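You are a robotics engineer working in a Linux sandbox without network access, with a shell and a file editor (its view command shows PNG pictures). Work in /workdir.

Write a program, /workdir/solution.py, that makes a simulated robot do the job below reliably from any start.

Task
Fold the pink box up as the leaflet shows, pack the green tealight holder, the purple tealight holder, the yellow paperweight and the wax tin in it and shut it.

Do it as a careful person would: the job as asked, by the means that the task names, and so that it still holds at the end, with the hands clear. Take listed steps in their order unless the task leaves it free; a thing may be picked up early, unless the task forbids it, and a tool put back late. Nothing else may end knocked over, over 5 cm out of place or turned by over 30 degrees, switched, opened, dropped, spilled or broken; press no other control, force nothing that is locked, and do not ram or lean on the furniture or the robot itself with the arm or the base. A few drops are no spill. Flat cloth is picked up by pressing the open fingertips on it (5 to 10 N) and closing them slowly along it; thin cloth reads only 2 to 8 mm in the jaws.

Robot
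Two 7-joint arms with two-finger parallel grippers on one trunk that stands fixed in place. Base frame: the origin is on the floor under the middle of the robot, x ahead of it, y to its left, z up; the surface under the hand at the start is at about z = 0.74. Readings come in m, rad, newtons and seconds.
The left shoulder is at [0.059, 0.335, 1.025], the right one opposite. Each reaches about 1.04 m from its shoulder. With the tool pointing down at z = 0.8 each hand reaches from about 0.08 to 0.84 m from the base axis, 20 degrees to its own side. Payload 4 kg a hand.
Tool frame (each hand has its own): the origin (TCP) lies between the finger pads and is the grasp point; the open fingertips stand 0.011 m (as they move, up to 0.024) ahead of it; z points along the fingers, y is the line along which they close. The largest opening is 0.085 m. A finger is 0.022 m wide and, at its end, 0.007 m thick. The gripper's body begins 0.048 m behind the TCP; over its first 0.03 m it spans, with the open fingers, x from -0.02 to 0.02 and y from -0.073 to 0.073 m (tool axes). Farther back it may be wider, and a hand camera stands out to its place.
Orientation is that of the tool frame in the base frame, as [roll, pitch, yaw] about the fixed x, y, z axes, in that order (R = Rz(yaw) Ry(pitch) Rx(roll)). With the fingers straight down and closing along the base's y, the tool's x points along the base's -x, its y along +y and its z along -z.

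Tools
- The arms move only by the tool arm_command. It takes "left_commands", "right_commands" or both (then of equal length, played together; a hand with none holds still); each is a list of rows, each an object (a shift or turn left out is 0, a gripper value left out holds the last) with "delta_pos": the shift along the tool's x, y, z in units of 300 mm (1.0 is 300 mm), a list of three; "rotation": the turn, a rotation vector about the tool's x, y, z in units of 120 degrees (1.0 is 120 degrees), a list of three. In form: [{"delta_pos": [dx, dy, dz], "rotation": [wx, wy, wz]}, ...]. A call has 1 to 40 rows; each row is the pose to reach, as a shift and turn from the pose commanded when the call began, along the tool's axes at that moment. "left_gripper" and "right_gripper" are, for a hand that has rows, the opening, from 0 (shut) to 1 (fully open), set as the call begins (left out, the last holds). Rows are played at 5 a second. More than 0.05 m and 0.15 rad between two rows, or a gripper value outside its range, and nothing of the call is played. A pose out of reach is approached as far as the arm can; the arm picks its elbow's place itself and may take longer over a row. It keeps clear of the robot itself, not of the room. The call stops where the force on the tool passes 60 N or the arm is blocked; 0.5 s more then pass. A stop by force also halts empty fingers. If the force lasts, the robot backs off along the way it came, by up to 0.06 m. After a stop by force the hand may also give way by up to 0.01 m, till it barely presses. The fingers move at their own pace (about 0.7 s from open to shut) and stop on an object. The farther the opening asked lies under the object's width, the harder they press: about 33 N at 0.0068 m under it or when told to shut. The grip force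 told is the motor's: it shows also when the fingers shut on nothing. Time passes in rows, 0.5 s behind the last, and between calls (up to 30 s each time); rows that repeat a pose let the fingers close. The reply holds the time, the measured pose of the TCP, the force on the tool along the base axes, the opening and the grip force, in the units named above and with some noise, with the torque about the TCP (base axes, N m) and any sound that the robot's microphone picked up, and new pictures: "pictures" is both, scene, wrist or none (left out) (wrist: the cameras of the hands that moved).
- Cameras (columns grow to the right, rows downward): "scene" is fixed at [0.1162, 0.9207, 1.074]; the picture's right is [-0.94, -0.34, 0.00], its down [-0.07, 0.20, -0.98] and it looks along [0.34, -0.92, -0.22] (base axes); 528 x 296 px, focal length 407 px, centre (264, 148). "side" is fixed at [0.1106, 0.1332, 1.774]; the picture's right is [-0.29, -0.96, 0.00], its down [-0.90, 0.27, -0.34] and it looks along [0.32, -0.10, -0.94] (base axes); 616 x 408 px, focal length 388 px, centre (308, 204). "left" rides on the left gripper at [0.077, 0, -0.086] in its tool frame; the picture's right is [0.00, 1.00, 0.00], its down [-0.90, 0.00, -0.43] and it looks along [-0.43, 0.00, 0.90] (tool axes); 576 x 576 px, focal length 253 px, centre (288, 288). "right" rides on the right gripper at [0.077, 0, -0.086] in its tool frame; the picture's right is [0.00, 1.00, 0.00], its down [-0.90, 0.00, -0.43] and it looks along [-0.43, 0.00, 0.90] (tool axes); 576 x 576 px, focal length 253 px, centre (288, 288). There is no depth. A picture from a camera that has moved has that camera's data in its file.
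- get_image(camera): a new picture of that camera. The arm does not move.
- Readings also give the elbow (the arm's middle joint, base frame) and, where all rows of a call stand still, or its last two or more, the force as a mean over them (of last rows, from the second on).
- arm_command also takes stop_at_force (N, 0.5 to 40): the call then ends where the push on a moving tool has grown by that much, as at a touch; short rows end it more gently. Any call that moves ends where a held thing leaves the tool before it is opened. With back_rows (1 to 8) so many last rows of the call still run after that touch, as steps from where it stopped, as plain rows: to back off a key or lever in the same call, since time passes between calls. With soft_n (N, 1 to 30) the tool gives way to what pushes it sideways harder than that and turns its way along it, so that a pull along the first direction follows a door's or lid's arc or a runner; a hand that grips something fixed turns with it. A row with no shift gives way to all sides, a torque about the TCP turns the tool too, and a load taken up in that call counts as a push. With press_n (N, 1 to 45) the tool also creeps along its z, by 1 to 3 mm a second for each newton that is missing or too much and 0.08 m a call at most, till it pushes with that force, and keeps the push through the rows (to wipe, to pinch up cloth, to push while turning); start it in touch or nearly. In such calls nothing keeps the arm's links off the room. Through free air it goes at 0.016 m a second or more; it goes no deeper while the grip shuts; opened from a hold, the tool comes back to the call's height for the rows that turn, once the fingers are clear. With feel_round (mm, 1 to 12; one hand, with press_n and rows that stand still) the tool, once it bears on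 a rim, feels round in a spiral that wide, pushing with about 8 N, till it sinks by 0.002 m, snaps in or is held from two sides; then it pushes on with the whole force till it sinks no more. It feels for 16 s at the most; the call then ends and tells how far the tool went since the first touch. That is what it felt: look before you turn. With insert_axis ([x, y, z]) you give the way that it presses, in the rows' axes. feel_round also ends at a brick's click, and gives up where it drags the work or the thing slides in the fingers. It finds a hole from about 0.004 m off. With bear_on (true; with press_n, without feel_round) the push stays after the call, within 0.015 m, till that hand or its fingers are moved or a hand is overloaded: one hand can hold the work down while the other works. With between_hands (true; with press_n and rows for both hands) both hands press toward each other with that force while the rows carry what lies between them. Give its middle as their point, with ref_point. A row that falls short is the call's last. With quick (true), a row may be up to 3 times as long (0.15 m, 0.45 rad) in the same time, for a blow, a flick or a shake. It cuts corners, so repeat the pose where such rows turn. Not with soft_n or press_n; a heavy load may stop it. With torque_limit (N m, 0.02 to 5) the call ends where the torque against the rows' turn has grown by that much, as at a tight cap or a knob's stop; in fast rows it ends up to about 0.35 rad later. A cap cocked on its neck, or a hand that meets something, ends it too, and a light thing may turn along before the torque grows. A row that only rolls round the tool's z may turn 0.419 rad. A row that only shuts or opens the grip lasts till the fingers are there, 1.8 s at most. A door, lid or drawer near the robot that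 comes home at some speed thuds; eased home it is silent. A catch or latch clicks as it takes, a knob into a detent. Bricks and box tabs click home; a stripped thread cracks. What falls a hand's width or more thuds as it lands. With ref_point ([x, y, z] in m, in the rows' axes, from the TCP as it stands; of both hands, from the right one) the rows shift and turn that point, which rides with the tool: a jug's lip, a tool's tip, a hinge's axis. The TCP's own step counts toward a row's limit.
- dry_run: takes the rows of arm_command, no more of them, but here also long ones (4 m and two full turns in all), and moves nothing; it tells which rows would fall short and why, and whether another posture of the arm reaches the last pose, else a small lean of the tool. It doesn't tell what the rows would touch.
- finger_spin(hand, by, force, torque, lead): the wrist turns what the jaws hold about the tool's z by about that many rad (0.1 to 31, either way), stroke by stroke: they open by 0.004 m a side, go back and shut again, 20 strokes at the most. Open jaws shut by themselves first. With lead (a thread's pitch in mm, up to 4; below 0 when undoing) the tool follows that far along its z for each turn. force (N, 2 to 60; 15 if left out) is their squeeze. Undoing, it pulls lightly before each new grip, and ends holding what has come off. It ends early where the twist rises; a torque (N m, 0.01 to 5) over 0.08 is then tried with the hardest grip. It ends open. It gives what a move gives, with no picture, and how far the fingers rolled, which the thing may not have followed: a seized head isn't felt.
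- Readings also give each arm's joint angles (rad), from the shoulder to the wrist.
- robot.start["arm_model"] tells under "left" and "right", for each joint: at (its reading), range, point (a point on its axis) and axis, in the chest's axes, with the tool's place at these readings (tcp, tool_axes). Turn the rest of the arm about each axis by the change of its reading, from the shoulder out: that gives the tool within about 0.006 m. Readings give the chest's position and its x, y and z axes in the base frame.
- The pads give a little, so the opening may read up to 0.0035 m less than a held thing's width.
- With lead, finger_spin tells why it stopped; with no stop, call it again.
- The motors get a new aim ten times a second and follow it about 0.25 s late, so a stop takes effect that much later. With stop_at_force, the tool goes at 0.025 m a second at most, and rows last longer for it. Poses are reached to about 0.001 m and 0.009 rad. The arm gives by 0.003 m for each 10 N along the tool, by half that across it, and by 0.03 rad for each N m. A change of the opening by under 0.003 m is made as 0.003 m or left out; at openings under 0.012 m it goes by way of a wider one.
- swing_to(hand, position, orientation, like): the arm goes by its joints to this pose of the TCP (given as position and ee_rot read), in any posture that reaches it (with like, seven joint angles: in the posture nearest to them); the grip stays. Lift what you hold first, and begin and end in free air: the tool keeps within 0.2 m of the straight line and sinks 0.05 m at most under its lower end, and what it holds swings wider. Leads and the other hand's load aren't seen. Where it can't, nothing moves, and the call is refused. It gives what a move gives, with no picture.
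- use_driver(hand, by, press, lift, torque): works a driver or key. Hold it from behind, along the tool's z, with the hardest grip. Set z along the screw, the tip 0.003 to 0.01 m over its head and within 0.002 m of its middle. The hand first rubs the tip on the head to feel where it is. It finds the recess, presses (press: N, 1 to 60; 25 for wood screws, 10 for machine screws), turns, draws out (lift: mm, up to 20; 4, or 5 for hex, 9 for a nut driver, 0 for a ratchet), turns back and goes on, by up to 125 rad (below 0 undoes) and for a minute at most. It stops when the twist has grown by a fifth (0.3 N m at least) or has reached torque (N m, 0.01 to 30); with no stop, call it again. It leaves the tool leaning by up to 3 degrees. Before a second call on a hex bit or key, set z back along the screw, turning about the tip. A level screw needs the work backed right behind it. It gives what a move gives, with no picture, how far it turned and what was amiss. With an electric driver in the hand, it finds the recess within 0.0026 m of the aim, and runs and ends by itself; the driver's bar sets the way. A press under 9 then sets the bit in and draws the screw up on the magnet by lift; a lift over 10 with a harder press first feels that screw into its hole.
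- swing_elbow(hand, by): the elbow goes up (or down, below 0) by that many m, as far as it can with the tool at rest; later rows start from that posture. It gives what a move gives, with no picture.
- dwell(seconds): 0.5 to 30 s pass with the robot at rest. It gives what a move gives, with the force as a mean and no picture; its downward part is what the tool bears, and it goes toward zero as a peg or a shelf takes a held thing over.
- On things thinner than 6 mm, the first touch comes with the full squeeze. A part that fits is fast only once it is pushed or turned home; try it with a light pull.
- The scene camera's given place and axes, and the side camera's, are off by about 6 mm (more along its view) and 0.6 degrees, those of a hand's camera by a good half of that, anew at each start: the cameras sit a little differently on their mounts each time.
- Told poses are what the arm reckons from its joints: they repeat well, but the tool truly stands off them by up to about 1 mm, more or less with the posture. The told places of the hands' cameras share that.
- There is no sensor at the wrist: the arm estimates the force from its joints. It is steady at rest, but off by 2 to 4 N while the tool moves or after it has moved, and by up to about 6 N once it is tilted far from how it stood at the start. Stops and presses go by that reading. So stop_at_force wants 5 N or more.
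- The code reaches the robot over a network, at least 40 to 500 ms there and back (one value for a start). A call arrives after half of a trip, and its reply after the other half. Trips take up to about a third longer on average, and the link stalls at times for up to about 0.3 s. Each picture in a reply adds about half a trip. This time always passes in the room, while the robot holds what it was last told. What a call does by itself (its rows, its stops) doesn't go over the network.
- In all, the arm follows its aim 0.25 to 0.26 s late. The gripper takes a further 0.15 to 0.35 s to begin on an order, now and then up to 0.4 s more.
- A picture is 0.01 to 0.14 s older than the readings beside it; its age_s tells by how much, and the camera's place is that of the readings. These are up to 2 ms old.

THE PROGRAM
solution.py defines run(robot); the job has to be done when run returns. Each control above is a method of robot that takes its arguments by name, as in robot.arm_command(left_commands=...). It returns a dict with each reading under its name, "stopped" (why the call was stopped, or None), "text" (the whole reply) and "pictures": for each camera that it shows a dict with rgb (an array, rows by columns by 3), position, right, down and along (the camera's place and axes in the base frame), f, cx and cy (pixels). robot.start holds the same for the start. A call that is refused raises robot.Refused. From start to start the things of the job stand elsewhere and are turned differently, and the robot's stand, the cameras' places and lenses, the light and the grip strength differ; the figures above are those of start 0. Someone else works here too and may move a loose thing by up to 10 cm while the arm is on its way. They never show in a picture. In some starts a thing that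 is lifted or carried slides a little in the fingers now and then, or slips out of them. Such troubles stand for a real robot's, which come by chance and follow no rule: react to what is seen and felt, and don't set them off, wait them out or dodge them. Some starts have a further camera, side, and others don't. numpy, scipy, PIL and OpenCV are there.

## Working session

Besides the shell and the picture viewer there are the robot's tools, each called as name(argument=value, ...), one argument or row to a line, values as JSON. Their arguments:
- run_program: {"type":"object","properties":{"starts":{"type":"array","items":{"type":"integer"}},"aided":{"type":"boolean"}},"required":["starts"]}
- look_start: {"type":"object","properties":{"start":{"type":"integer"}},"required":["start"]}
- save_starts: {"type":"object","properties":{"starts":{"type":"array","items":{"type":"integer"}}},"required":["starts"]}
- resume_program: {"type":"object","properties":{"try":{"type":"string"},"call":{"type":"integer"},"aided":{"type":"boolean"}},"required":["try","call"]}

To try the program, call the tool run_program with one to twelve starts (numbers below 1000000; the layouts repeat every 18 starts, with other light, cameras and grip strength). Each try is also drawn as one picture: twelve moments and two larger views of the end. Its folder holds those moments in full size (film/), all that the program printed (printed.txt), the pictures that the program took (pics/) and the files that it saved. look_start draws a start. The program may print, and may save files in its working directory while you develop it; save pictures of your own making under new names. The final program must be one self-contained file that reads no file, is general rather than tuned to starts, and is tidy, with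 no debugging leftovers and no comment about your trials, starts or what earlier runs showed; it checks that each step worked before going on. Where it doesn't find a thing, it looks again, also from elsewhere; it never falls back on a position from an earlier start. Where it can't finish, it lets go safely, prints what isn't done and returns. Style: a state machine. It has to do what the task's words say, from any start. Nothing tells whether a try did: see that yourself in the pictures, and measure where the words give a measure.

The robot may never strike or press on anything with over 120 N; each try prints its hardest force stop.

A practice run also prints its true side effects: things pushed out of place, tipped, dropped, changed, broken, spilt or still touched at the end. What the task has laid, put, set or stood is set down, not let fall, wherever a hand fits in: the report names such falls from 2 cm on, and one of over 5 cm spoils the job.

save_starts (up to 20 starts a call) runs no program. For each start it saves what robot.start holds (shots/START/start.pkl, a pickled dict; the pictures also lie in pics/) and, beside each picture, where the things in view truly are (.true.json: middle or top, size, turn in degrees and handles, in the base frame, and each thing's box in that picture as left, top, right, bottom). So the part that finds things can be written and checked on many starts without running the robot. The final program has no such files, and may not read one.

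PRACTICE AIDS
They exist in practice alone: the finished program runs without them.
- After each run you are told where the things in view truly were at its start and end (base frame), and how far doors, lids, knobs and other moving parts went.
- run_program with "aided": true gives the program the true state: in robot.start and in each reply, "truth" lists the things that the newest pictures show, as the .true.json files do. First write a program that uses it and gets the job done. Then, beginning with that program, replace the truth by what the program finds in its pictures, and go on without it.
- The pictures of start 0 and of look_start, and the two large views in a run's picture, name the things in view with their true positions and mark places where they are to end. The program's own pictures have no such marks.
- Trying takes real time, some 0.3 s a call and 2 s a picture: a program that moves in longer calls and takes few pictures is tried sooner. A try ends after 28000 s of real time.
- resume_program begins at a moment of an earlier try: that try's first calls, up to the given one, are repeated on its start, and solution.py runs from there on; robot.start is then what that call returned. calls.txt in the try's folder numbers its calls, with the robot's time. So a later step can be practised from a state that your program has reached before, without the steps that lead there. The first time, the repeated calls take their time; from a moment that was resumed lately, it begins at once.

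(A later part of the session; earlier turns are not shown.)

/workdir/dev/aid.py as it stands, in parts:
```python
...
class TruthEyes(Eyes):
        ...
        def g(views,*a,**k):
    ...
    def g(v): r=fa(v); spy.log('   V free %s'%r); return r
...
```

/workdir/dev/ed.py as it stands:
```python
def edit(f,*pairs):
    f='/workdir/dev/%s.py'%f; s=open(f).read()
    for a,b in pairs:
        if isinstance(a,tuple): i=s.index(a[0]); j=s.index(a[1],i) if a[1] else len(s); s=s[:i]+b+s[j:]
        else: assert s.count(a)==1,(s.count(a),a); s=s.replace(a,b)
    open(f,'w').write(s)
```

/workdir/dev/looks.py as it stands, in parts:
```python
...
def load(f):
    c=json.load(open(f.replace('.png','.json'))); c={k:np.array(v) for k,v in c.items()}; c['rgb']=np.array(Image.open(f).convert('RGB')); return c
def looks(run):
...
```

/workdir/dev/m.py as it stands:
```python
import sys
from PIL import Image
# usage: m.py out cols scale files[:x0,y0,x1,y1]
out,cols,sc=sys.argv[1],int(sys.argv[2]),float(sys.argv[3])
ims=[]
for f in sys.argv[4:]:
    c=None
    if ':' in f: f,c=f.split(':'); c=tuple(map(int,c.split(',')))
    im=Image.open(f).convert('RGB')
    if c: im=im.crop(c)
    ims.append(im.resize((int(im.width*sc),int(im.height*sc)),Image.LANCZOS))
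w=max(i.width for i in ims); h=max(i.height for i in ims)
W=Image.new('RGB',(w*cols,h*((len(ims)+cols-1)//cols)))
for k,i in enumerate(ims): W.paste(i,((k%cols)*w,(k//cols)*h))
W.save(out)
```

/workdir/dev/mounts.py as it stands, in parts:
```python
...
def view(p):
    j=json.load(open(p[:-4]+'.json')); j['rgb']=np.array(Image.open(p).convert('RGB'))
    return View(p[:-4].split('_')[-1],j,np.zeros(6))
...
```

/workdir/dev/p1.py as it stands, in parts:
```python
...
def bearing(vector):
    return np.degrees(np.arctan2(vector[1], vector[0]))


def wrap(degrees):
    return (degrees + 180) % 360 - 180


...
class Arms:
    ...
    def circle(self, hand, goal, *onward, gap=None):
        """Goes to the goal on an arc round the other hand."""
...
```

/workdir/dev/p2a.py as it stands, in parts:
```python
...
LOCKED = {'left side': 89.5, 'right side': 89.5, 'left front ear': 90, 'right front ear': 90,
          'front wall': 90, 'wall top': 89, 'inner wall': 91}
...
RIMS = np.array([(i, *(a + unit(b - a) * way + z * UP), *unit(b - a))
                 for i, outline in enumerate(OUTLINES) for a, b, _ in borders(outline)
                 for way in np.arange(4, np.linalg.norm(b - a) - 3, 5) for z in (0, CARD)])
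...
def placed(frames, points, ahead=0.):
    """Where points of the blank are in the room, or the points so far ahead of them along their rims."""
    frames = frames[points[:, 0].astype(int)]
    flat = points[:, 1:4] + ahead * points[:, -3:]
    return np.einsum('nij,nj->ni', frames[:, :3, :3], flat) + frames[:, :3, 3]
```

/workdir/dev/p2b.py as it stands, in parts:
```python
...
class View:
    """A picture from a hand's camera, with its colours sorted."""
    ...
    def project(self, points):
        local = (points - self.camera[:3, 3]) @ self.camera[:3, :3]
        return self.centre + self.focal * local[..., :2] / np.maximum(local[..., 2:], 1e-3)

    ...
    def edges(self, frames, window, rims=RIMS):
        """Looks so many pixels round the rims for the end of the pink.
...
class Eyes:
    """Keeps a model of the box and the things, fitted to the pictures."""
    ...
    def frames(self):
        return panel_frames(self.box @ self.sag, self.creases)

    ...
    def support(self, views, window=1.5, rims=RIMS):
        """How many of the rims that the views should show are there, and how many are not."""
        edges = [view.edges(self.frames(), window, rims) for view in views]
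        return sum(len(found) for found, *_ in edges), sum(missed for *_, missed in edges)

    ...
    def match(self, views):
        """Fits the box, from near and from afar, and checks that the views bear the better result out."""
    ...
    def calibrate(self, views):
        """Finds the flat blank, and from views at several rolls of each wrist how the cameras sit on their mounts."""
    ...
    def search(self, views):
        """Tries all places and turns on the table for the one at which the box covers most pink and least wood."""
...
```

```bash
cd /workdir && cat dev/aid.py | head -150; cat dev/mk.sh; cat dev/w2.py
```

```text
# ======== development only
import json, time
np.set_printoptions(suppress=True)
SHORT={'floor':'fl','left side':'Ls','right side':'Rs','left front ear':'LF','right front ear':'RF','left back ear':'LB','right back ear':'RB','front wall':'fw','wall top':'top','inner wall':'in','back wall':'bw','lid':'lid','flap':'flap','left wing':'Lw','right wing':'Rw'}
class Spy:
    def __init__(s,robot,model=None):
        s.r=robot; s.Refused=getattr(robot,'Refused',RuntimeError); s.start=dict(robot.start); s.T={}; s.n=0; s.job=None; s.seen={}
        if 'left_position' not in s.start: s.start={**robot.dwell(seconds=.5),**s.start}
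        if 'arm_model' not in s.start: s.start['arm_model']=model
        s.note(s.start)
    def note(s,rep):
        t=rep.get('truth',[]); t=t['things'] if isinstance(t,dict) else t
        s.T.update({x['name']:x for x in t}); s.seen={x['name']:x for x in t}
    def angles(s): return {n[9:].replace('lid ',''):t['now'] for n,t in s.T.items() if 'now' in t}
    def state(s):
        A=s.angles(); b=s.T.get('pink box',{})
        return ' '.join('%s=%.0f'%(v,A[k]) for k,v in SHORT.items() if abs(A.get(k,0))>.9)+' %s %s %s'%(b.get('centre'),b.get('yaw'),b.get('tilt'))
    def get_image(s,camera):
        rep=s.r.get_image(camera=camera); s.n+=1; s.note(rep)
        s.log('#%d pic %s %s'%(s.n,camera,s.state()))
        if rep['pictures']:
            with open('looks.jsonl','a') as f: f.write(json.dumps({'n':s.n,'cam':camera,'truth':s.T,'tools':{h:s.job.arms.pose(h).tolist() for h in HANDS},'gaps':{h:s.job.arms.gap(h) for h in HANDS},'box':s.job.eyes.box.tolist(),'creases':s.job.eyes.creases})+'\n')
        return rep
    def log(s,t):
        with open(vars(s.r).get('logname','log.txt'),'a') as f: f.write(t+'\n')
    def swing_to(s,**k):
        try: rep=s.r.swing_to(**k)
        except s.Refused as e: s.log('   ! swing refused %s'%e); print('  swing refused',s.n); raise
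        s.n+=1; s.note(rep); h=k['hand']; s.log('#%d t=%.0f swing_to %s q%s\n      %s'%(s.n,rep['t'],h,np.round(np.degrees(rep[h+'_joint angles'])).astype(int),s.state())); return rep
    def dwell(s,**k): s.n+=1; return s.r.dwell(**k)
    def arm_command(s,**k):
        import inspect
        rep=s.r.arm_command(**k); s.n+=1; s.note(rep); B=np.linalg.inv(s.job.eyes.box)
        who='<'.join('%s:%d'%(f.function,f.lineno) for f in inspect.stack(0)[2:5])
        out='#%d t=%.0f %s'%(s.n,rep['t'],who)
        for h in HANDS:
            if h+'_commands' in k:
                T=pose(np.array(rep[h+'_position'])*1000,Rotation.from_euler('xyz',rep[h+'_ee_rot']).as_matrix()); g=rep[h+'_opening']*1000
                out+=' | %s%d %s F%s g%.1f q%s'%(h[0],len(k[h+'_commands']),np.round(moved(B@T,[0,0,tip_ahead(g)]),1),np.round(B[:3,:3]@rep[h+'_force']).astype(int),g,np.round(np.degrees(rep[h+'_joint angles'])).astype(int))
        s.log(out+'\n      '+s.state())
        for l in rep['text'].split('\n'):
            if l and not l.startswith(('t:','left_','right_','chest','left joints','right joints')):
                s.log('   ! '+l)
                if not re.search('held thing|stops so far|heard: (click|nothing)|joints allow',l): print('  !#%d'%s.n,who[:30],l[:130])
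        return rep
class TruthEyes(Eyes):
    def update(s):
        spy=s.arms.robot; T=spy.T
        if 'pink box' not in T: return
        b=T['pink box']; s.box=pose([b['centre'][0]*1000,b['centre'][1]*1000,740],turn(UP,b['yaw']))
        s.creases.update(spy.angles()); t=b.get('tilt',0); t=t if t>2 else 0
        s.creases['floor']=t; s.creases['back wall']-=t; s.box=shifted(s.box,-s.box[:3,1]*71.6*(1-np.cos(np.radians(t))))
        for n in THINGS:
            if n in T: s.things[n]=(np.array([*T[n]['centre'][:2],.74])*1000,T[n]['yaw']+30 if 'yellow' in n else None)
    def look(s,hand): s.arms.robot.get_image(camera=hand)
    def match(s,views): s.update()
    calibrate=search=match
    def measure(s,views,name,most=0): s.update(); return s.creases[name]+(s.creases['wall top'] if name=='inner wall' else 0)
    def find(s,views,name,most=0): s.update(); return True
    def clutter(s,p): return 0
    def free_ahead(s,v): return 110
def watch(spy,job):
    """logs what the vision makes of each picture against the truth"""
    E=job.eyes
    def wrapf(name):
        f=getattr(E,name)
        def g(views,*a,**k):
            t=time.process_time()
            try: r=f(views,*a,**k); return r
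            except Trouble as e: r='FAIL'; raise
            finally:
                b=spy.T.get('pink box'); out=''
                if name=='find':
                    if r and a[0] in spy.T: out='%s %s'%(a[0][:3],np.round(E.things[a[0]][0][:2]-np.array(spy.T[a[0]]['centre'][:2])*1000,1))
                    elif len(a)<2 or a[1]>2: out='%s NOT FOUND'%a[0][:3]
                elif b:
                    A=spy.angles(); A['floor']=b['tilt']; A['back wall']=A.get('back wall',0)-b['tilt']; out='%s %s %.1f sup%s %s'%(r if r is not None else '',np.round((E.box[:2,3]-np.array(b['centre'][:2])*1000)@E.box[:2,:2]+[0,71.6*(1-np.cos(np.radians(b['tilt'])))],1),wrap(bearing(E.box[:,0])-b['yaw']),tuple(map(int,E.support(views,2))),' '.join('%s%+.0f'%(SHORT[n],E.creases[n]-A.get(n,0)) for n in SHORT if abs(E.creases[n]-A.get(n,0))>4))
                    if name=='calibrate': out+=' '+str({h:np.round(m,2).tolist() for h,m in E.mounts.items()})
                if out: spy.log('   V %s %s'%(name,out))
        setattr(E,name,g)
    fa=E.free_ahead
    def g(v): r=fa(v); spy.log('   V free %s'%r); return r
    E.free_ahead=g
    for n in ('match','measure','find','calibrate'): wrapf(n)
def restore(spy,job,first,mounts):
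    E=job.eyes; job.arms.clicks=int(first>5); E.mounts={h:np.array(m) for h,m in (mounts or E.mounts).items()}
    job.arms.lift(*HANDS,to=job.height(190)); job.overview(); job.overview(430,200,0); E.__class__,c=TruthEyes,E.__class__; E.update(); E.__class__=c
    E.loose={n for n,a in E.creases.items() if a>5}
    if first>5: E.settle(LOCKED)
    job.retreat(*HANDS)
def dev_run(robot,first=0,last=99,model=None,truth=False,tries=3,mounts=None,before=None):
    global Eyes,Job,STATES,TRIES
    if truth: Eyes=TruthEyes
    spy=Spy(robot,model); job=Job(spy); spy.job=job; local='logname' in vars(robot)
    if not truth: watch(spy,job)
    if first: restore(spy,job,first,mounts)
    if before: before(job)
    def logged(k,action):
        def g(*a):
            try: action(*a)
            except (Trouble,spy.Refused) as t:
                spy.log('   == %s TROUBLE %s'%(k,t)); print(k,'#%d'%spy.n,'TROUBLE',spy.state(),robot.report() if local else ''); raise
            spy.log('   == %s done'%k)
            if local: print(k,'#%d t=%.0f'%(spy.n,job.arms.now['t']),spy.state() if k in (4,5,7,8,9,10,11,16) else '',robot.report())
            else: print('%s#%d'%(k,spy.n),end=' ')
        return g
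    keep=Job,STATES,TRIES
    job.take_stock=logged('stock',job.take_stock)
    STATES=[(t,logged(k,a) if first<=k<=last else lambda j:None,b) for k,(t,a,b) in enumerate(STATES)]; Job=lambda r:job; TRIES=tries
    try: final_run(spy)
    finally: Job,STATES,TRIES=keep
    print(spy.state(),[(n[:3],np.round(moved(np.linalg.inv(job.eyes.box),np.array(spy.T[n]['centre'])*1000)).tolist(),spy.T[n]['tilt']) for n in THINGS if n in spy.T])
    return job
#!/bin/bash
# usage: mk.sh 'python body of run' [start for arm_model]
cd /workdir
{ cat dev/p1.py dev/p2a.py; [ -f dev/p2b.py ] && cat dev/p2b.py; cat dev/p3.py; sed 's/^def run(/def final_run(/' dev/p4.py; cat dev/aid.py
python3 -c "
import pickle; print('MODEL=',pickle.load(open('shots/${2:-7}/start.pkl','rb'))['arm_model'])"
echo "def run(robot):"; echo "$1" | sed 's/^/    /'; } > solution.py
python3 -m py_compile solution.py
import sys; sys.path.insert(0,'/workdir/dev')
from mounts import *
ims=[]
for a in sys.argv[1:]:
    n,p,*g=a.split(':'); name=[x for x in THINGS if x.startswith(n)][0]
    j=json.load(open(p[:-4]+'.json')); rgb=j['rgb']=np.uint8(np.clip(np.array(Image.open(p).convert('RGB'))*np.array(eval(g[0]) if g else 1),0,255))
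    v=View(p[:-4].split('_')[-1],j,np.zeros(6))
    m=np.zeros_like(rgb); 
    for k,c in enumerate(v.colours[name][:3]): m[...,k]=c*255
    m[v.bare>0]|=np.uint8([0,60,60])
    ims.append(np.vstack([rgb[130:430,130:450],m[130:430,130:450]]))
    print(p,[(round(float(a),2),np.round(x[:2])) for a,x,c in v.spots(name)])
im=Image.fromarray(np.hstack(ims)); s=min(1,1600/im.width,1000/im.height); im.resize((int(im.width*s),int(im.height*s)),Image.LANCZOS).save('/workdir/dev/a.png')
```

```bash
cd /workdir && cat dev/mounts.py; python3 dev/m.py dev/a.png 3 0.9 runs/072_start105/pics/073_right.png runs/072_start105/pics/106_right.png runs/072_start105/pics/174_right.png runs/072_start105/pics/010_left.png runs/072_start105/pics/011_right.png runs/072_start105/pics/137_right.png
```

```text
import sys, json, glob, numpy as np
from PIL import Image
exec(open('/workdir/dev/p1.py').read()+open('/workdir/dev/p2a.py').read()+open('/workdir/dev/p2b.py').read())
def view(p):
    j=json.load(open(p[:-4]+'.json')); j['rgb']=np.array(Image.open(p).convert('RGB'))
    return View(p[:-4].split('_')[-1],j,np.zeros(6))
if __name__=='__main__':
    fs=[f for f in sorted(glob.glob('/workdir/runs/%s/pics/*.png'%sys.argv[1])) if '/000_' not in f][:6]
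    E=Eyes(None); E.calibrate([view(f) for f in fs]); print({h:np.round(m,2).tolist() for h,m in E.mounts.items()})
```

View /workdir/dev/a.png

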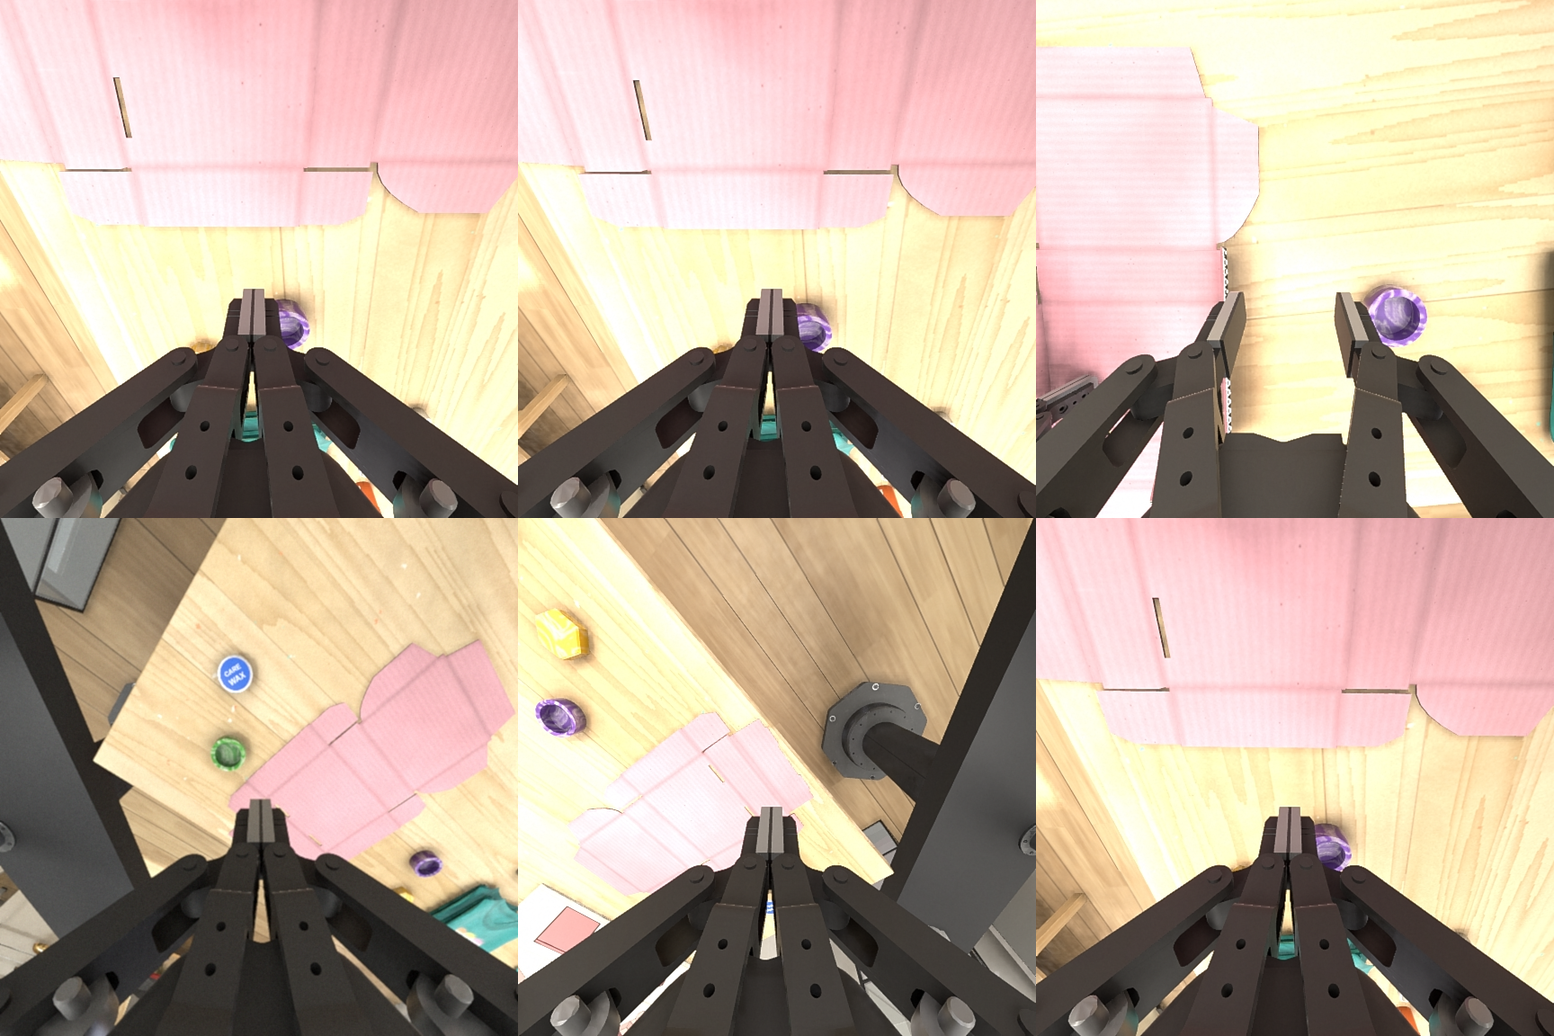

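```bash
cd /workdir && cat > dev/x1.py <<'E'
import sys; sys.path.insert(0,'/workdir/dev')
from mounts import *
ims=[]
for p in sys.argv[1:]:
    v=view(p); rgb=np.array(Image.open(p).convert('RGB'))
    m=np.dstack([v.card*255,v.bare*255,v.hidden*120]).astype(np.uint8)
    ims.append(np.vstack([rgb,m]))
Image.fromarray(np.hstack(ims)).resize((450*len(ims),900)).save('dev/a.png')
rgb=np.array(Image.open(sys.argv[1]).convert('RGB'))
for x in (120,200,300,380): print(x,[tuple(int(c) for c in rgb[y,x]) for y in (150,225,240,246,252,258,270,300)])
E
python3 dev/x1.py runs/072_start105/pics/073_right.png runs/072_start105/pics/174_right.png runs/072_start105/pics/011_right.png; head -c 600 runs/072_start105/looks.jsonl; ls dev/v*.py; sed -n 1,60p dev/v6.py
```

```text
120 [(255, 231, 235), (254, 240, 243), (255, 249, 252), (255, 253, 255), (255, 247, 188), (255, 255, 214), (255, 255, 223), (254, 254, 212)]
200 [(255, 235, 240), (255, 241, 247), (254, 241, 247), (255, 247, 253), (242, 221, 187), (255, 254, 197), (255, 255, 214), (255, 255, 198)]
300 [(255, 218, 224), (252, 226, 232), (254, 234, 239), (254, 234, 239), (249, 219, 190), (252, 240, 180), (255, 255, 200), (254, 254, 198)]
380 [(255, 206, 211), (255, 221, 227), (254, 222, 226), (255, 227, 230), (255, 251, 202), (254, 255, 219), (255, 255, 220), (254, 255, 212)]
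{"n": 6, "cam": "left", "truth": {"pink box": {"name": "pink box", "centre": [0.578, 0.003, 0.741], "size": [0.173, 0.143, 0.003], "yaw": -51.0, "tilt": 0, "foot_top_z": [0.74, 0.743]}, "green tealight holder": {"name": "green tealight holder", "centre": [0.419, 0.12, 0.751], "size": [0.052, 0.052, 0.022], "yaw": -158.0, "tilt": 0, "foot_top_z": [0.74, 0.762]}, "pink box inside": {"name": "pink box inside", "top": [0.579, 0.005, 0.743], "size": [0.146, 0.106], "yaw": -51.0}, "purple tealight holder": {"name": "purple tealight holder", "centre": [0.774, -0.147, 0.751], "size": [0.052, 0.052, 0.dev/v1.py
dev/v2.py
dev/v3.py
dev/v4.py
dev/v5.py
dev/v6.py
dev/v7.py
dev/v8.py
dev/v9.py
"""thing finder over all recorded looks: misses, errors, false finds"""
import sys; sys.path.insert(0,'dev')
exec(''.join(open('dev/%s.py'%p).read() for p in ('p1','p2a','p2b')))
from looks import *
import glob,collections
def one(d):
    log=open(d+'/log.txt').read(); m=re.search(r"V calibrate.*?(\{.*\})",log)
    if not m: return []
    M=eval(m.group(1)); out=[]; L=[l for l in looks(d[5:]) if d[5:]+'/' in l['file']]
    for l in L:
        v=View(l['cam'],load(l['file']),np.array(M[l['cam']]))
        for n in THINGS:
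            if n not in l['truth']: continue
            c=np.array(l['truth'][n]['centre'])*1000; s=sorted(v.spots(n),key=lambda s:s[0])
            if s and s[0][0]<3.5: out.append((n,s[0][0],np.linalg.norm(s[0][1][:2]-c[:2]),l['file'][5+9:]))
    n=re.search(r'#(\d+) pic right[^\n]*\n   V free (\d+)',log)
    if n:
        ls=[l for l in L if l['n'] in (int(n.group(1))-1,int(n.group(1)))]; E=Eyes(None); E.box=np.array(ls[0]['box'])
        print(d,'free',n.group(2),E.free_ahead([View(l['cam'],load(l['file']),np.array(M[l['cam']])) for l in ls]))
    return out
if __name__=='__main__':
    from multiprocessing import Pool
    R=sum(Pool(2).map(one,[d for a in sys.argv[1:] for d in sorted(glob.glob('runs/%s*'%a))]),[])
    for n in THINGS:
        for lo,hi in ((0,1.2),(1.2,2.2),(2.2,3.5)):
            r=[x for x in R if x[0]==n and lo<=x[1]<hi]
            if r: print(n[:3],lo,len(r),'med %.1f'%np.median([x[2] for x in r]),[(round(x[1],1),round(x[2]),x[3]) for x in r if x[2]>6][:3],sum(x[2]>6 for x in r))
```

View /workdir/dev/a.png

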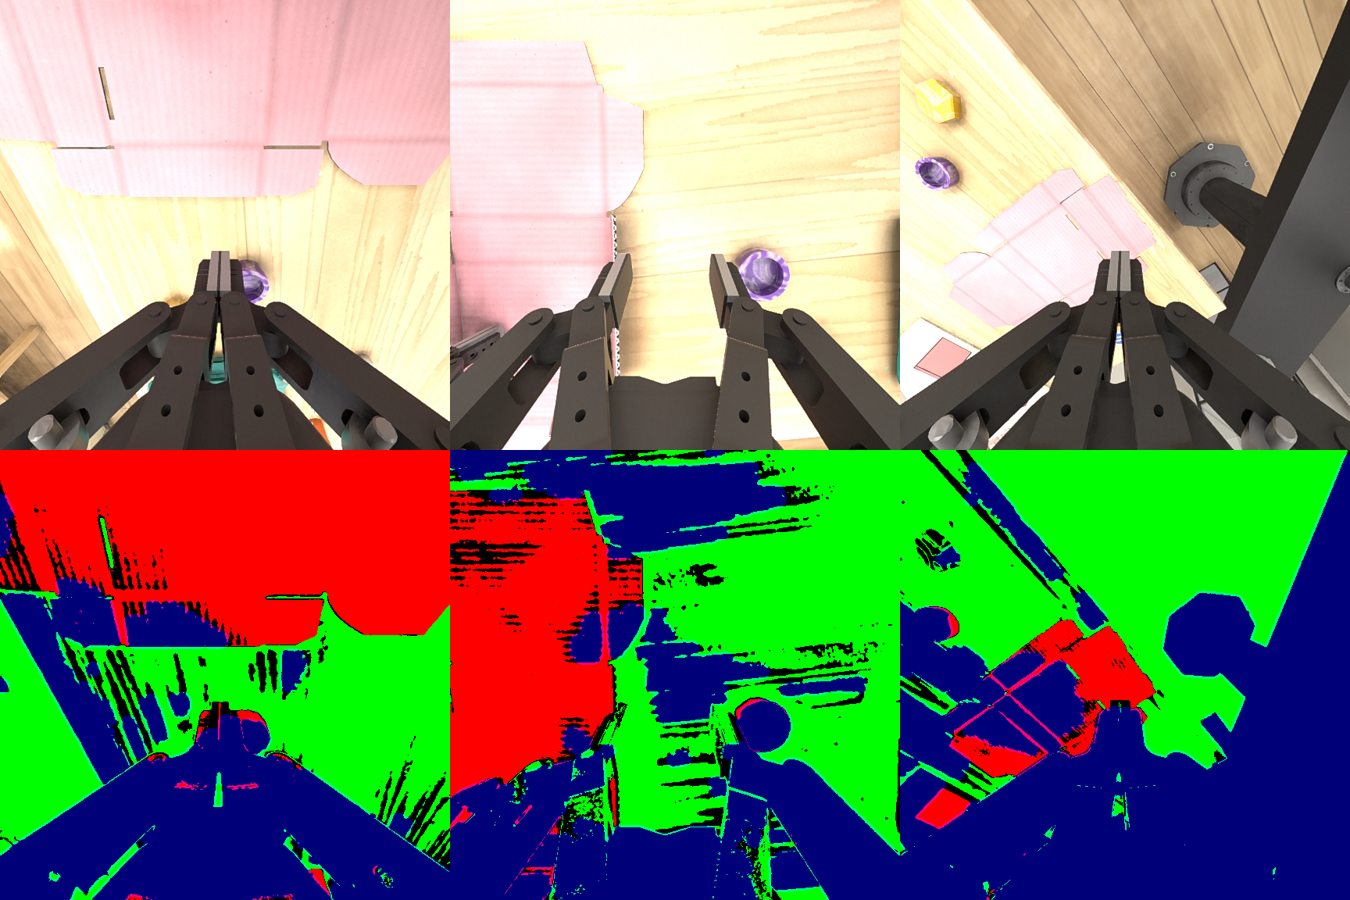

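```bash
cd /workdir && cat dev/looks.py; sed -n 1,60p dev/v5.py; sed -n 1,40p dev/v7.py; grep -n "V calibrate" runs/072_start105/log.txt; grep -n "V match\|V measure" runs/072_start105/log.txt | cut -c1-100 | head -70
```

```text
import json,glob,numpy as np
from PIL import Image
def load(f):
    c=json.load(open(f.replace('.png','.json'))); c={k:np.array(v) for k,v in c.items()}; c['rgb']=np.array(Image.open(f).convert('RGB')); return c
def looks(run):
    out=[]
    for d in sorted(glob.glob('/workdir/runs/%s*'%run)):
        try: L=[json.loads(l) for l in open(d+'/looks.jsonl')]
        except FileNotFoundError: continue
        F=sorted(f for f in glob.glob(d+'/pics/*.png') if '/000_' not in f)
        assert len(F)==len(L),(d,len(F),len(L))
        for l,f in zip(L,F): l['file']=f; out.append(l)
    return out
import sys,re,time; sys.path.insert(0,'dev')
exec(''.join(open('dev/%s.py'%p).read() for p in ('p1','p2a','p2b')))
from looks import *
import glob
def angles(l): return {n[9:].replace('lid ',''):t['now'] for n,t in l['truth'].items() if 'now' in t}
def cases(run):
  for d in sorted(glob.glob('runs/%s*'%run)):
    log=open(d+'/log.txt').read(); m=re.search(r"V calibrate.*?(\{.*\})",log)
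    if not m: continue
    M=eval(m.group(1)); L={l['n']:l for l in looks(d[5:]) if d[5:]+'/' in l['file']}
    for blk in re.split(r'\n(?=#)',log):
        if 'V measure' not in blk: continue
        n=int(re.match(r'#(\d+)',blk).group(1)); ls=[L[k] for k in (n-1,n) if k in L]
        if len(ls)==2 and ls[0]['cam']==ls[1]['cam']: ls=ls[1:]
        A=angles(ls[-1]); C=ls[-1]['creases']
        names=[k for k in A if k in C and abs(A[k]-C[k])>11]
        yield d,n,ls,M,A,names
def pixel(E,views,name,most=130):
    rims = RIMS[np.array([hangs_on(panel, name) for panel in PANELS])[RIMS[:, 0].astype(int)]]
    _, _, point, axis = PANELS[name]
    lever = np.max(abs((rims[:, 1:3] - point) @ (axis[1], -axis[0])))
    angles=np.arange(0, most, np.degrees(2.5 / lever)); F=[panel_frames(E.box@E.sag,{**E.creases,name:a}) for a in angles]
    sc=np.zeros(len(angles))
    for v in views:
        px=np.unique(np.round(np.vstack([v.project(placed(f,rims)) for f in F])),axis=0)
        px=px[sample(v.hidden,px,1)==0]; px=px[::len(px)//1500+1]
        o=sample(v.card,px)
        sc+=[np.sum(abs(v.expected(f,px)-o)) for f in F]
    return angles,sc
if __name__=='__main__':
  for d,n,ls,M,A,names in cases('045'):
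    for name in names[:2]:
        E=Eyes(None); E.box=np.array(ls[-1]['box']); E.creases=dict(ls[-1]['creases']); V=[View(l['cam'],load(l['file']),np.array(M[l['cam']])) for l in ls]
        t=time.time(); a,s=pixel(E,V,name); good=a[s<s.min()+8]
        print(d[5:],n,len(V),name,round(A[name]),'pix %.0f [%.0f..%.0f] %d/%d'%(a[s.argmin()],good.min(),good.max(),s.min(),s.max()),'%.1fs'%(time.time()-t))
"""replays every single-view measure of the given runs"""
import sys,re,time; sys.path.insert(0,'dev')
exec(''.join(open('dev/%s.py'%p).read() for p in ('p1','p2a','p2b')))
from looks import *
import glob
def one(d):
    log=open(d+'/log.txt').read(); m=re.search(r"V calibrate.*?(\{.*\})",log); out=[]
    if not m: return out
    M=eval(m.group(1)); L={l['n']:l for l in looks(d[5:]) if d[5:]+'/' in l['file']}
    for blk in re.split(r'\n(?=#)',log):
        n=int(re.match(r'#(\d+)',blk).group(1))
        if 'V measure' not in blk or n-1 in L: continue
        l=L[n]; A={k[9:].replace('lid ',''):t['now'] for k,t in l['truth'].items() if 'now' in t}; C=l['creases']
        for name in [k for k in A if k in C and abs(A[k]-C[k])>20]:
            E=Eyes(None); E.box=np.array(l['box']); E.creases=dict(C); E.loose={k for k in C if 5<C[k] and k not in LOCKED}
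            try: r=E.measure([View(l['cam'],load(l['file']),np.array(M[l['cam']]))],name)-A[name]
            except Trouble: r=99
            out.append((name.split(' ',1)[-1] if name[0] in 'lr' else name,round(r)))
    return out
if __name__=='__main__':
    from multiprocessing import Pool
    R=sum(Pool(2).map(one,[d for a in sys.argv[1:] for d in sorted(glob.glob('runs/%s*'%a))]),[])
    for n in sorted({r[0] for r in R}): print(n,sorted(r[1] for r in R if r[0]==n))
29:   V calibrate  [-0.3 -1.5] 0.3 sup(1003, 173)  {'left': [-1.21, 1.68, 1.61, -0.14, 0.14, 0.05], 'right': [2.35, -2.77, 1.92, -0.05, -0.08, -0.06]}
44:   V match  [-0.1 -0.8] 0.4 sup(196, 34) 
58:   V match  [-1.5 -1.4] 0.6 sup(143, 1) 
83:   V measure 70.32960950183991 [-1.9 -0.6] 0.1 sup(106, 2) 
96:   V match  [-1.7 -0.6] 0.1 sup(149, 1) 
110:   V match FAIL [-1.7 -0.6] 0.1 sup(10, 97) 
138:   V measure 69.78070915678965 [-1.  -1.1] 0.0 sup(421, 41) 
139:   V match  [-1.  -1.1] 0.0 sup(421, 41) 
154:   V match  [-1.1 -0.7] -0.2 sup(140, 1) 
168:   V match FAIL [-1.1 -0.7] -0.2 sup(9, 88) 
196:   V measure 69.2036162988954 [-1.3 -1.7] 0.9 sup(611, 12) 
197:   V match  [-1.3 -1.7] 0.9 sup(611, 11) 
212:   V match  [-1.8 -1.2] 0.7 sup(140, 1) 
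226:   V match  [ 0.4 -1.7] -0.6 sup(125, 5) 
250:   V measure 69.63434440673836 [ 1.1 -1.5] -0.2 sup(105, 0) 
261:   V match  [-0.8 -1.4] 0.0 sup(131, 1) 
275:   V match  [ 0.7 -2.3] -0.2 sup(123, 2) 
291:   V measure 86.77975753227298 [ 0.8 -1.2] -0.2 sup(176, 23) 
295:   V match FAIL [ 0.8 -1.2] -0.2 sup(55, 39) 
323:   V measure 87.58387664064676 [-1.5 -1.1] -0.0 sup(675, 15) 
324:   V match  [-1.5 -1.1] -0.0 sup(675, 15) 
341:   V match  [-0.9 -0.2] -0.3 sup(145, 12) 
355:   V match  [-1.1 -0. ] -0.8 sup(93, 19) 
370:   V measure 89.06221565920835 [ 0.4 -1.5] -0.6 sup(212, 25) 
383:   V match  [ 0.8 -1.3] -0.3 sup(227, 10) 
395:   V match  [-1.6 -1.4] -0.3 sup(132, 3) 
410:   V measure 88.54312535952344 [-2.3 -1.7] -0.1 sup(235, 9) 
418:   V match  [ 0.4 -1.3] 0.1 sup(141, 2) 
433:   V measure 94.20205479351108 [-0.2 -1.2] -0.2 sup(167, 2) 
446:   V match  [-1.3 -1.5] -0.2 sup(179, 2) 
461:   V match  [ 1.4 -1.5] -0.7 sup(68, 12) 
489:   V measure 31.408271947272315 [ 1.7 -1.7] -0.5 sup(88, 0) 
526:   V match  [ 0.8 -0.1] 0.9 sup(214, 19) in+5
581:   V match  [-1.6 -1.4] 0.2 sup(154, 2) 
592:   V match  [-1.4 -2.3] 0.4 sup(153, 7) 
603:   V match  [ 0.7 -1.5] 0.7 sup(235, 11) 
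619:   V match  [ 1.4 -1.1] 0.1 sup(73, 2) 
637:   V measure 34.98473981707245 [ 0.8 -1.9] 0.2 sup(108, 0) 
650:   V match  [ 0.8 -0.4] 0.0 sup(159, 17) 
664:   V match  [1.9 0.4] 1.2 sup(138, 0) 
700:   V measure 90.15135893678703 [ 0.8 -1.7] 0.4 sup(183, 13) 
711:   V match  [ 0.3 -1.2] 0.5 sup(152, 6) 
725:   V match  [ 0.9 -1.5] -0.1 sup(130, 21) 
760:   V measure 89.59305124625563 [ 0.4 -0.5] 0.2 sup(189, 2) 
771:   V match  [ 0.7 -0.6] 0.2 sup(200, 27) 
785:   V match  [-0.4 -1.2] 0.5 sup(84, 0) 
809:   V measure 54.943069543393 [ 0.7 -0.8] 0.6 sup(95, 0) 
820:   V match  [-0.9 -0.1] 0.4 sup(184, 2) 
837:   V measure 32.27434925781507 [-0.4  0.2] 0.4 sup(176, 7) 
891:   V match  [-0.2 -1.6] 0.2 sup(868, 25) lid+5
922:   V match  [-1.  -1.9] 0.4 sup(152, 4) 
986:   V match  [-0.3 -1.5] 0.2 sup(875, 22) lid+5
1015:   V match  [-0.1 -1.6] 0.0 sup(118, 4) 
1054:   V match  [-0.4 -1.7] 0.1 sup(149, 13) 
1095:   V match  [-0.6 -1. ] 0.4 sup(105, 2) 
1118:   V match  [-0.5  0.5] 0.3 sup(208, 4) lid+5
1133:   V match  [ 0.3 -1.4] 0.1 sup(212, 3) 
1155:   V match  [-0.5 -1.8] -0.1 sup(133, 22) 
1180:   V match  [ 0.2 -1. ] -0.2 sup(113, 5) 
```

```bash
cd /workdir && cat > dev/x2.py <<'E'
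"""replays every match of a run: result, support; draws the failing ones"""
import sys,re,time; sys.path.insert(0,'dev')
exec(''.join(open('dev/%s.py'%p).read() for p in ('p1','p2a','p2b')))
from looks import *
import glob
def one(d,draw=()):
    log=open(d+'/log.txt').read(); m=re.search(r"V calibrate.*?(\{.*\})",log); out=[]; ims=[]
    if not m: return out
    A=[l for l in looks(d[5:]) if d[5:]+'/' in l['file']]; L={l['n']:l for l in A}
    E=Eyes(None)
    try: E.calibrate([View(l['cam'],load(l['file']),np.zeros(6)) for l in A[:6]])
    except Trouble: print(d,'CALIBRATION FAILS'); return out
    M=E.mounts
    if draw: print({h:np.round(m,2) for h,m in M.items()})
    for blk in re.split(r'\n(?=#)',log):
        n=int(re.match(r'#(\d+)',blk).group(1))
        if 'V match' not in blk or n-1 in L or n not in L: continue
        l=L[n]; C=l['creases']; b=l['truth']['pink box']
        E=Eyes(None); E.box=np.array(l['box']); E.creases=dict(C); E.loose={k for k in C if 5<C[k] and not (k in LOCKED and C['inner wall']==91)}
        v=View(l['cam'],load(l['file']),M[l['cam']])
        try: E.match([v]); ok=1
        except Trouble: ok=0
        e=(E.box[:2,3]-np.array(b['centre'][:2])*1000)@E.box[:2,:2]+[0,71.6*(1-np.cos(np.radians(b['tilt'])))]
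        out.append((d[5:],n,ok,*E.support([v],2),*e,wrap(bearing(E.box[:,0])-b['yaw'])))
        if n in draw:
            print(out[-1])
            im=cv2.resize(load(l['file'])['rgb'],None,fx=2,fy=2)
            for p in v.project(placed(E.frames(),RIMS)): cv2.circle(im,tuple(int(x) for x in np.clip(p*2+.5,-99,9999)),1,(0,0,255),-1)
            for p in v.edges(E.frames(),6)[1]: cv2.circle(im,tuple(int(x) for x in p*2+.5),1,(255,0,0),-1)
            ims.append(im[:700])
    if ims: Image.fromarray(np.vstack(ims)).save('dev/a.png')
    return out
if __name__=='__main__':
    if sys.argv[1]=='-d': one('runs/'+sys.argv[2],[int(a) for a in sys.argv[3:]]); sys.exit()
    from multiprocessing import Pool
    for R in Pool(2).map(one,[d for a in sys.argv[1:] for d in sorted(glob.glob('runs/%s*'%a))]):
        if R:
            X=np.array([r[2:] for r in R],float); g=X[X[:,0]>0]
            print(R[0][0],len(R),'fail',[r[1] for r in R if not r[2]],'found %.0f missed %.1f worst ratio %.2f'%(g[:,1].mean(),g[:,2].mean(),max(g[:,2]/g[:,1])),'err mean',np.round(g[:,3:].mean(0),1),'sd',np.round(g[:,3:].std(0),2),'max',np.round(abs(g[:,3:]).max(0),1))
E
python3 dev/x2.py -d 072_start105 54 141
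```

```text
{'left': array([-1.21,  1.68,  1.61, -0.14,  0.14,  0.05]), 'right': array([ 2.35, -2.77,  1.92, -0.05, -0.08, -0.06])}
('072_start105', 54, 0, 15, np.int64(91), np.float64(-1.7209839357972356), np.float64(-0.6383925683011805), np.float64(0.07466123275713699))
('072_start105', 141, 0, 56, np.int64(37), np.float64(0.8374692402413872), np.float64(-1.1519867215694701), np.float64(-0.16014957938890007))
```

View /workdir/dev/a.png

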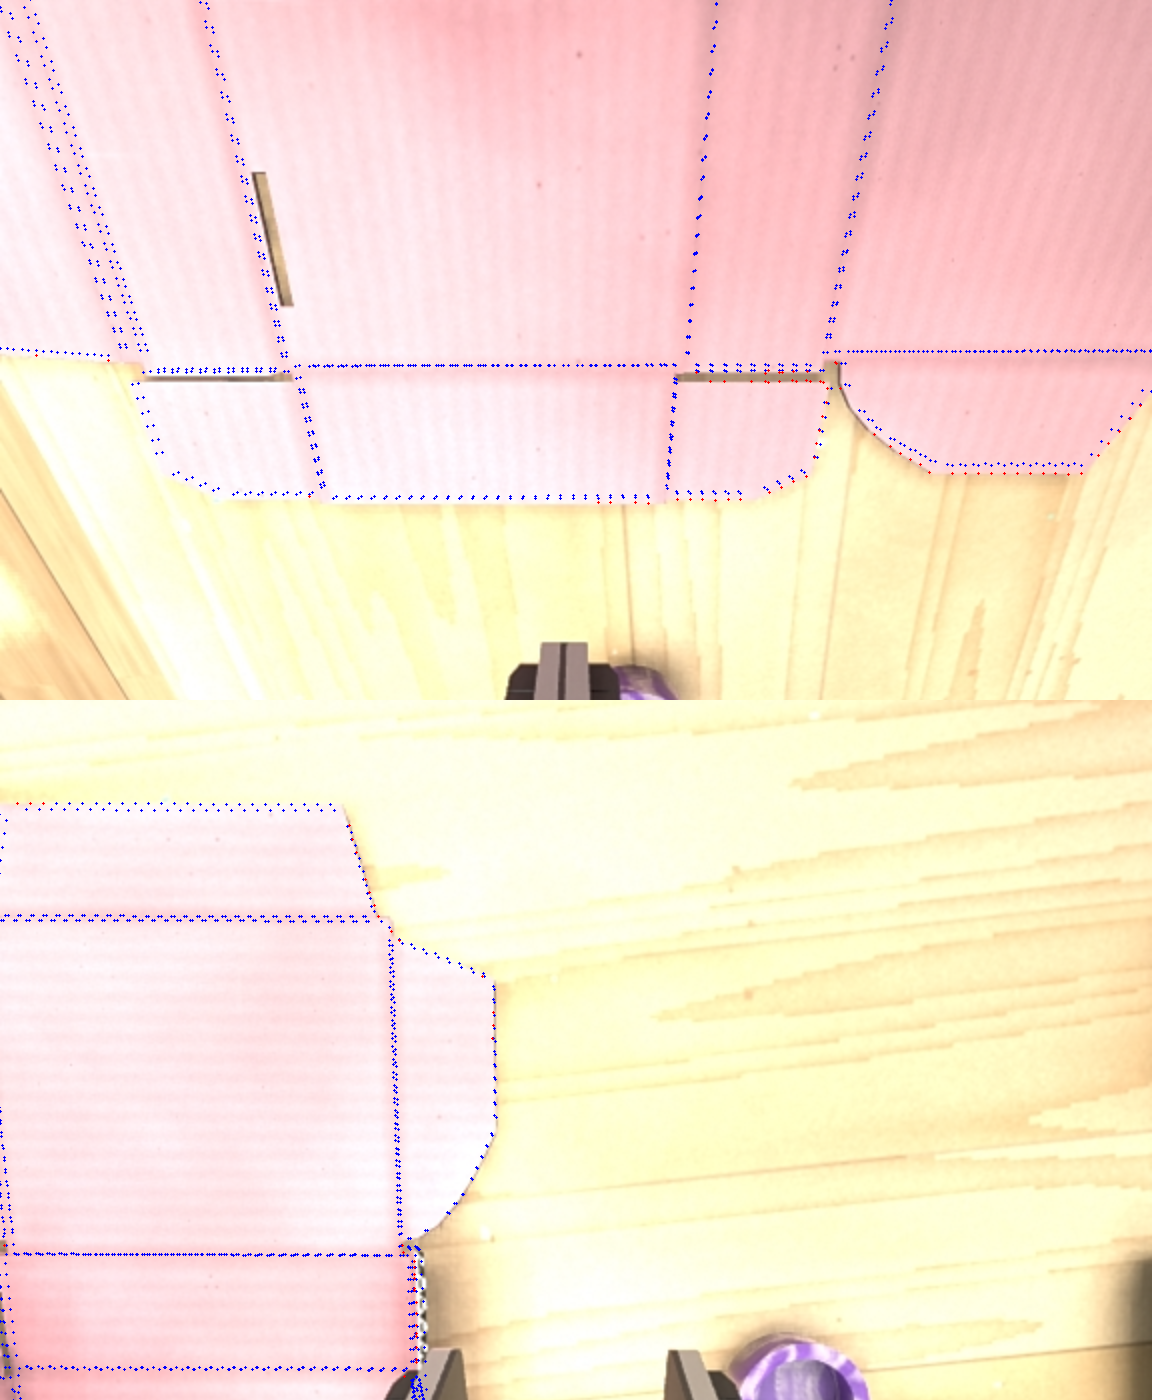

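```bash
cd /workdir && nproc && mkdir -p dev/bak17pre && cp dev/p[1-4]*.py dev/bak17pre/ && ls -d runs/*/ | awk -F/ '{print $2}' | awk -F_ '{print $1}' | uniq -c | tail -20 | tr '\n' ' '; time python3 dev/x2.py 072 > dev/out_a.txt; cat dev/out_a.txt
```

```text
2
      5 050       1 051       1 052       1 053       1 054       4 055       5 056       1 057       5 058       6 059       1 060       1 061       1 062       5 063       6 064       1 065       1 066       1 067      12 068       6 072 072_start105 38 fail [54, 81, 141] found 151 missed 8.3 worst ratio 0.27 err mean [-0.2 -0.9  0.1] sd [1.   1.57 0.43] max [1.9 7.4 1.2]
072_start207 32 fail [] found 148 missed 4.8 worst ratio 0.11 err mean [-0.8  0.6  0.2] sd [0.91 1.05 0.4 ] max [2.7 2.5 0.9]
072_start208 32 fail [] found 154 missed 3.8 worst ratio 0.12 err mean [-0.2 -0.5 -0.1] sd [0.73 0.81 0.36] max [1.8 2.5 1. ]
072_start209 32 fail [] found 154 missed 2.9 worst ratio 0.06 err mean [ 0.1 -1.2  0.2] sd [0.85 1.24 0.27] max [2.3 4.3 1. ]
072_start235 32 fail [] found 142 missed 3.4 worst ratio 0.09 err mean [-0.5  0.6  0. ] sd [0.82 0.83 0.4 ] max [2.  2.5 1. ]
072_start244 32 fail [] found 153 missed 3.1 worst ratio 0.08 err mean [ 0.1 -1.  -0.5] sd [0.83 0.99 0.3 ] max [1.9 2.8 1. ]
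real	1m5.439s
user	1m59.184s
sys	0m0.586s
```

```bash
cd /workdir && (time python3 dev/v6.py 072) > dev/v6_a.txt 2>&1; python3 - <<'E'
import sys; sys.path.insert(0,'dev')
from ed import edit
edit('p2b',("""        self.card = np.uint8((self.pink > np.where(red > 250, .015, .05)) & (warm > .015) & (red > 65))
        self.bare = np.uint8((self.pink > -.1) & (self.pink < .015) & (warm > .05) & (red > 90))
""","""        bleached = (red > 250) & (green > 225)
        self.card = np.uint8((self.pink > np.where(red > 250, .015, .05)) & (warm > .015) & (red > 65)
                             | bleached & (blue > green + 1))
        self.bare = np.uint8((self.pink > -.1) & (self.pink < .015) & (warm > np.where(bleached, .015, .05)) & (red > 90)
                             & (self.card == 0))
"""))
E
python3 dev/x2.py 072; (time python3 dev/v6.py 072) > dev/v6_b.txt 2>&1; cat dev/v6_a.txt dev/v6_b.txt | cut -c1-200
```

```text
runs/072_start105 CALIBRATION FAILS
072_start207 32 fail [] found 148 missed 4.8 worst ratio 0.11 err mean [-0.8  0.6  0.2] sd [0.91 1.05 0.4 ] max [2.7 2.5 0.9]
072_start208 32 fail [] found 154 missed 3.8 worst ratio 0.12 err mean [-0.2 -0.5 -0.1] sd [0.73 0.81 0.36] max [1.8 2.5 1. ]
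072_start209 32 fail [] found 154 missed 2.9 worst ratio 0.06 err mean [ 0.1 -1.2  0.2] sd [0.85 1.24 0.27] max [2.3 4.3 1. ]
072_start235 32 fail [] found 142 missed 3.4 worst ratio 0.09 err mean [-0.5  0.6  0. ] sd [0.82 0.83 0.4 ] max [2.  2.5 1. ]
072_start244 32 fail [] found 155 missed 3.0 worst ratio 0.08 err mean [ 0.1 -1.  -0.5] sd [0.83 1.   0.3 ] max [1.9 2.8 1. ]
runs/072_start207 free 120 120
runs/072_start208 free 104 104
runs/072_start244 free 104 104
runs/072_start105 free 102 102
runs/072_start209 free 124 124
runs/072_start235 free 34 34
gre 0 159 med 2.1 [(np.float64(1.2), 6, '072_start105/pics/518_left.png'), (np.float64(0.7), 9, '072_start207/pics/460_right.png'), (np.float64(0.4), 7, '072_start209/pics/456_right.png')] 3
gre 1.2 9 med 1.7 [] 0
gre 2.2 17 med 5.5 [(np.float64(2.6), 10, '072_start105/pics/326_left.png'), (np.float64(2.6), 15, '072_start207/pics/055_left.png'), (np.float64(2.5), 10, '072_start207/pics/128_right.png')] 7
pur 0 111 med 2.2 [(np.float64(0.9), 8, '072_start207/pics/460_right.png'), (np.float64(0.8), 7, '072_start209/pics/456_right.png')] 2
pur 1.2 37 med 2.9 [(np.float64(1.8), 10, '072_start235/pics/448_left.png'), (np.float64(1.3), 7, '072_start235/pics/455_right.png')] 2
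pur 2.2 13 med 4.9 [(np.float64(3.3), 6, '072_start207/pics/419_right.png'), (np.float64(2.2), 7, '072_start209/pics/449_left.png'), (np.float64(2.8), 17, '072_start235/pics/094_left.png')] 5
yel 0 117 med 2.5 [(np.float64(0.5), 6, '072_start207/pics/063_left.png'), (np.float64(0.4), 6, '072_start207/pics/093_left.png'), (np.float64(1.1), 7, '072_start207/pics/460_right.png')] 6
yel 1.2 11 med 3.8 [(np.float64(1.9), 8, '072_start207/pics/365_left.png'), (np.float64(1.5), 7, '072_start207/pics/408_right.png'), (np.float64(1.5), 6, '072_start235/pics/168_left.png')] 3
yel 2.2 8 med 13.3 [(np.float64(2.3), 23, '072_start105/pics/064_left.png'), (np.float64(2.5), 23, '072_start105/pics/098_left.png'), (np.float64(2.3), 20, '072_start105/pics/129_left.png')] 6
wax 0 136 med 2.3 [(np.float64(0.4), 7, '072_start105/pics/595_right.png'), (np.float64(0.4), 7, '072_start209/pics/456_right.png'), (np.float64(0.3), 7, '072_start235/pics/448_left.png')] 3
wax 1.2 7 med 2.9 [] 0
wax 2.2 12 med 3.2 [(np.float64(2.5), 7, '072_start105/pics/234_left.png')] 1

real	0m21.989s
user	0m39.803s
sys	0m0.799s
runs/072_start105 free 102 102
runs/072_start209 free 124 124
runs/072_start244 free 104 104
runs/072_start207 free 120 120
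runs/072_start208 free 104 104
runs/072_start235 free 34 34
gre 0 159 med 2.1 [(np.float64(1.2), 6, '072_start105/pics/518_left.png'), (np.float64(0.7), 9, '072_start207/pics/460_right.png'), (np.float64(0.4), 7, '072_start209/pics/456_right.png')] 3
gre 1.2 9 med 1.7 [] 0
gre 2.2 17 med 5.5 [(np.float64(2.6), 10, '072_start105/pics/326_left.png'), (np.float64(2.6), 15, '072_start207/pics/055_left.png'), (np.float64(2.5), 10, '072_start207/pics/128_right.png')] 7
pur 0 111 med 2.2 [(np.float64(0.9), 8, '072_start207/pics/460_right.png'), (np.float64(0.8), 7, '072_start209/pics/456_right.png')] 2
pur 1.2 37 med 2.9 [(np.float64(1.8), 10, '072_start235/pics/448_left.png'), (np.float64(1.3), 7, '072_start235/pics/455_right.png')] 2
pur 2.2 13 med 4.9 [(np.float64(3.3), 6, '072_start207/pics/419_right.png'), (np.float64(2.2), 7, '072_start209/pics/449_left.png'), (np.float64(2.8), 17, '072_start235/pics/094_left.png')] 5
yel 0 118 med 2.5 [(np.float64(0.5), 6, '072_start207/pics/063_left.png'), (np.float64(0.4), 6, '072_start207/pics/093_left.png'), (np.float64(1.1), 7, '072_start207/pics/460_right.png')] 6
yel 1.2 10 med 4.0 [(np.float64(1.9), 8, '072_start207/pics/365_left.png'), (np.float64(1.5), 7, '072_start207/pics/408_right.png'), (np.float64(1.5), 6, '072_start235/pics/168_left.png')] 3
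yel 2.2 8 med 13.3 [(np.float64(2.3), 23, '072_start105/pics/064_left.png'), (np.float64(2.5), 23, '072_start105/pics/098_left.png'), (np.float64(2.3), 20, '072_start105/pics/129_left.png')] 6
wax 0 136 med 2.3 [(np.float64(0.4), 7, '072_start105/pics/595_right.png'), (np.float64(0.4), 7, '072_start209/pics/456_right.png'), (np.float64(0.3), 7, '072_start235/pics/448_left.png')] 3
wax 1.2 7 med 2.9 [] 0
wax 2.2 12 med 3.2 [(np.float64(2.5), 7, '072_start105/pics/234_left.png')] 1

real	0m21.290s
user	0m39.575s
sys	0m0.631s
```

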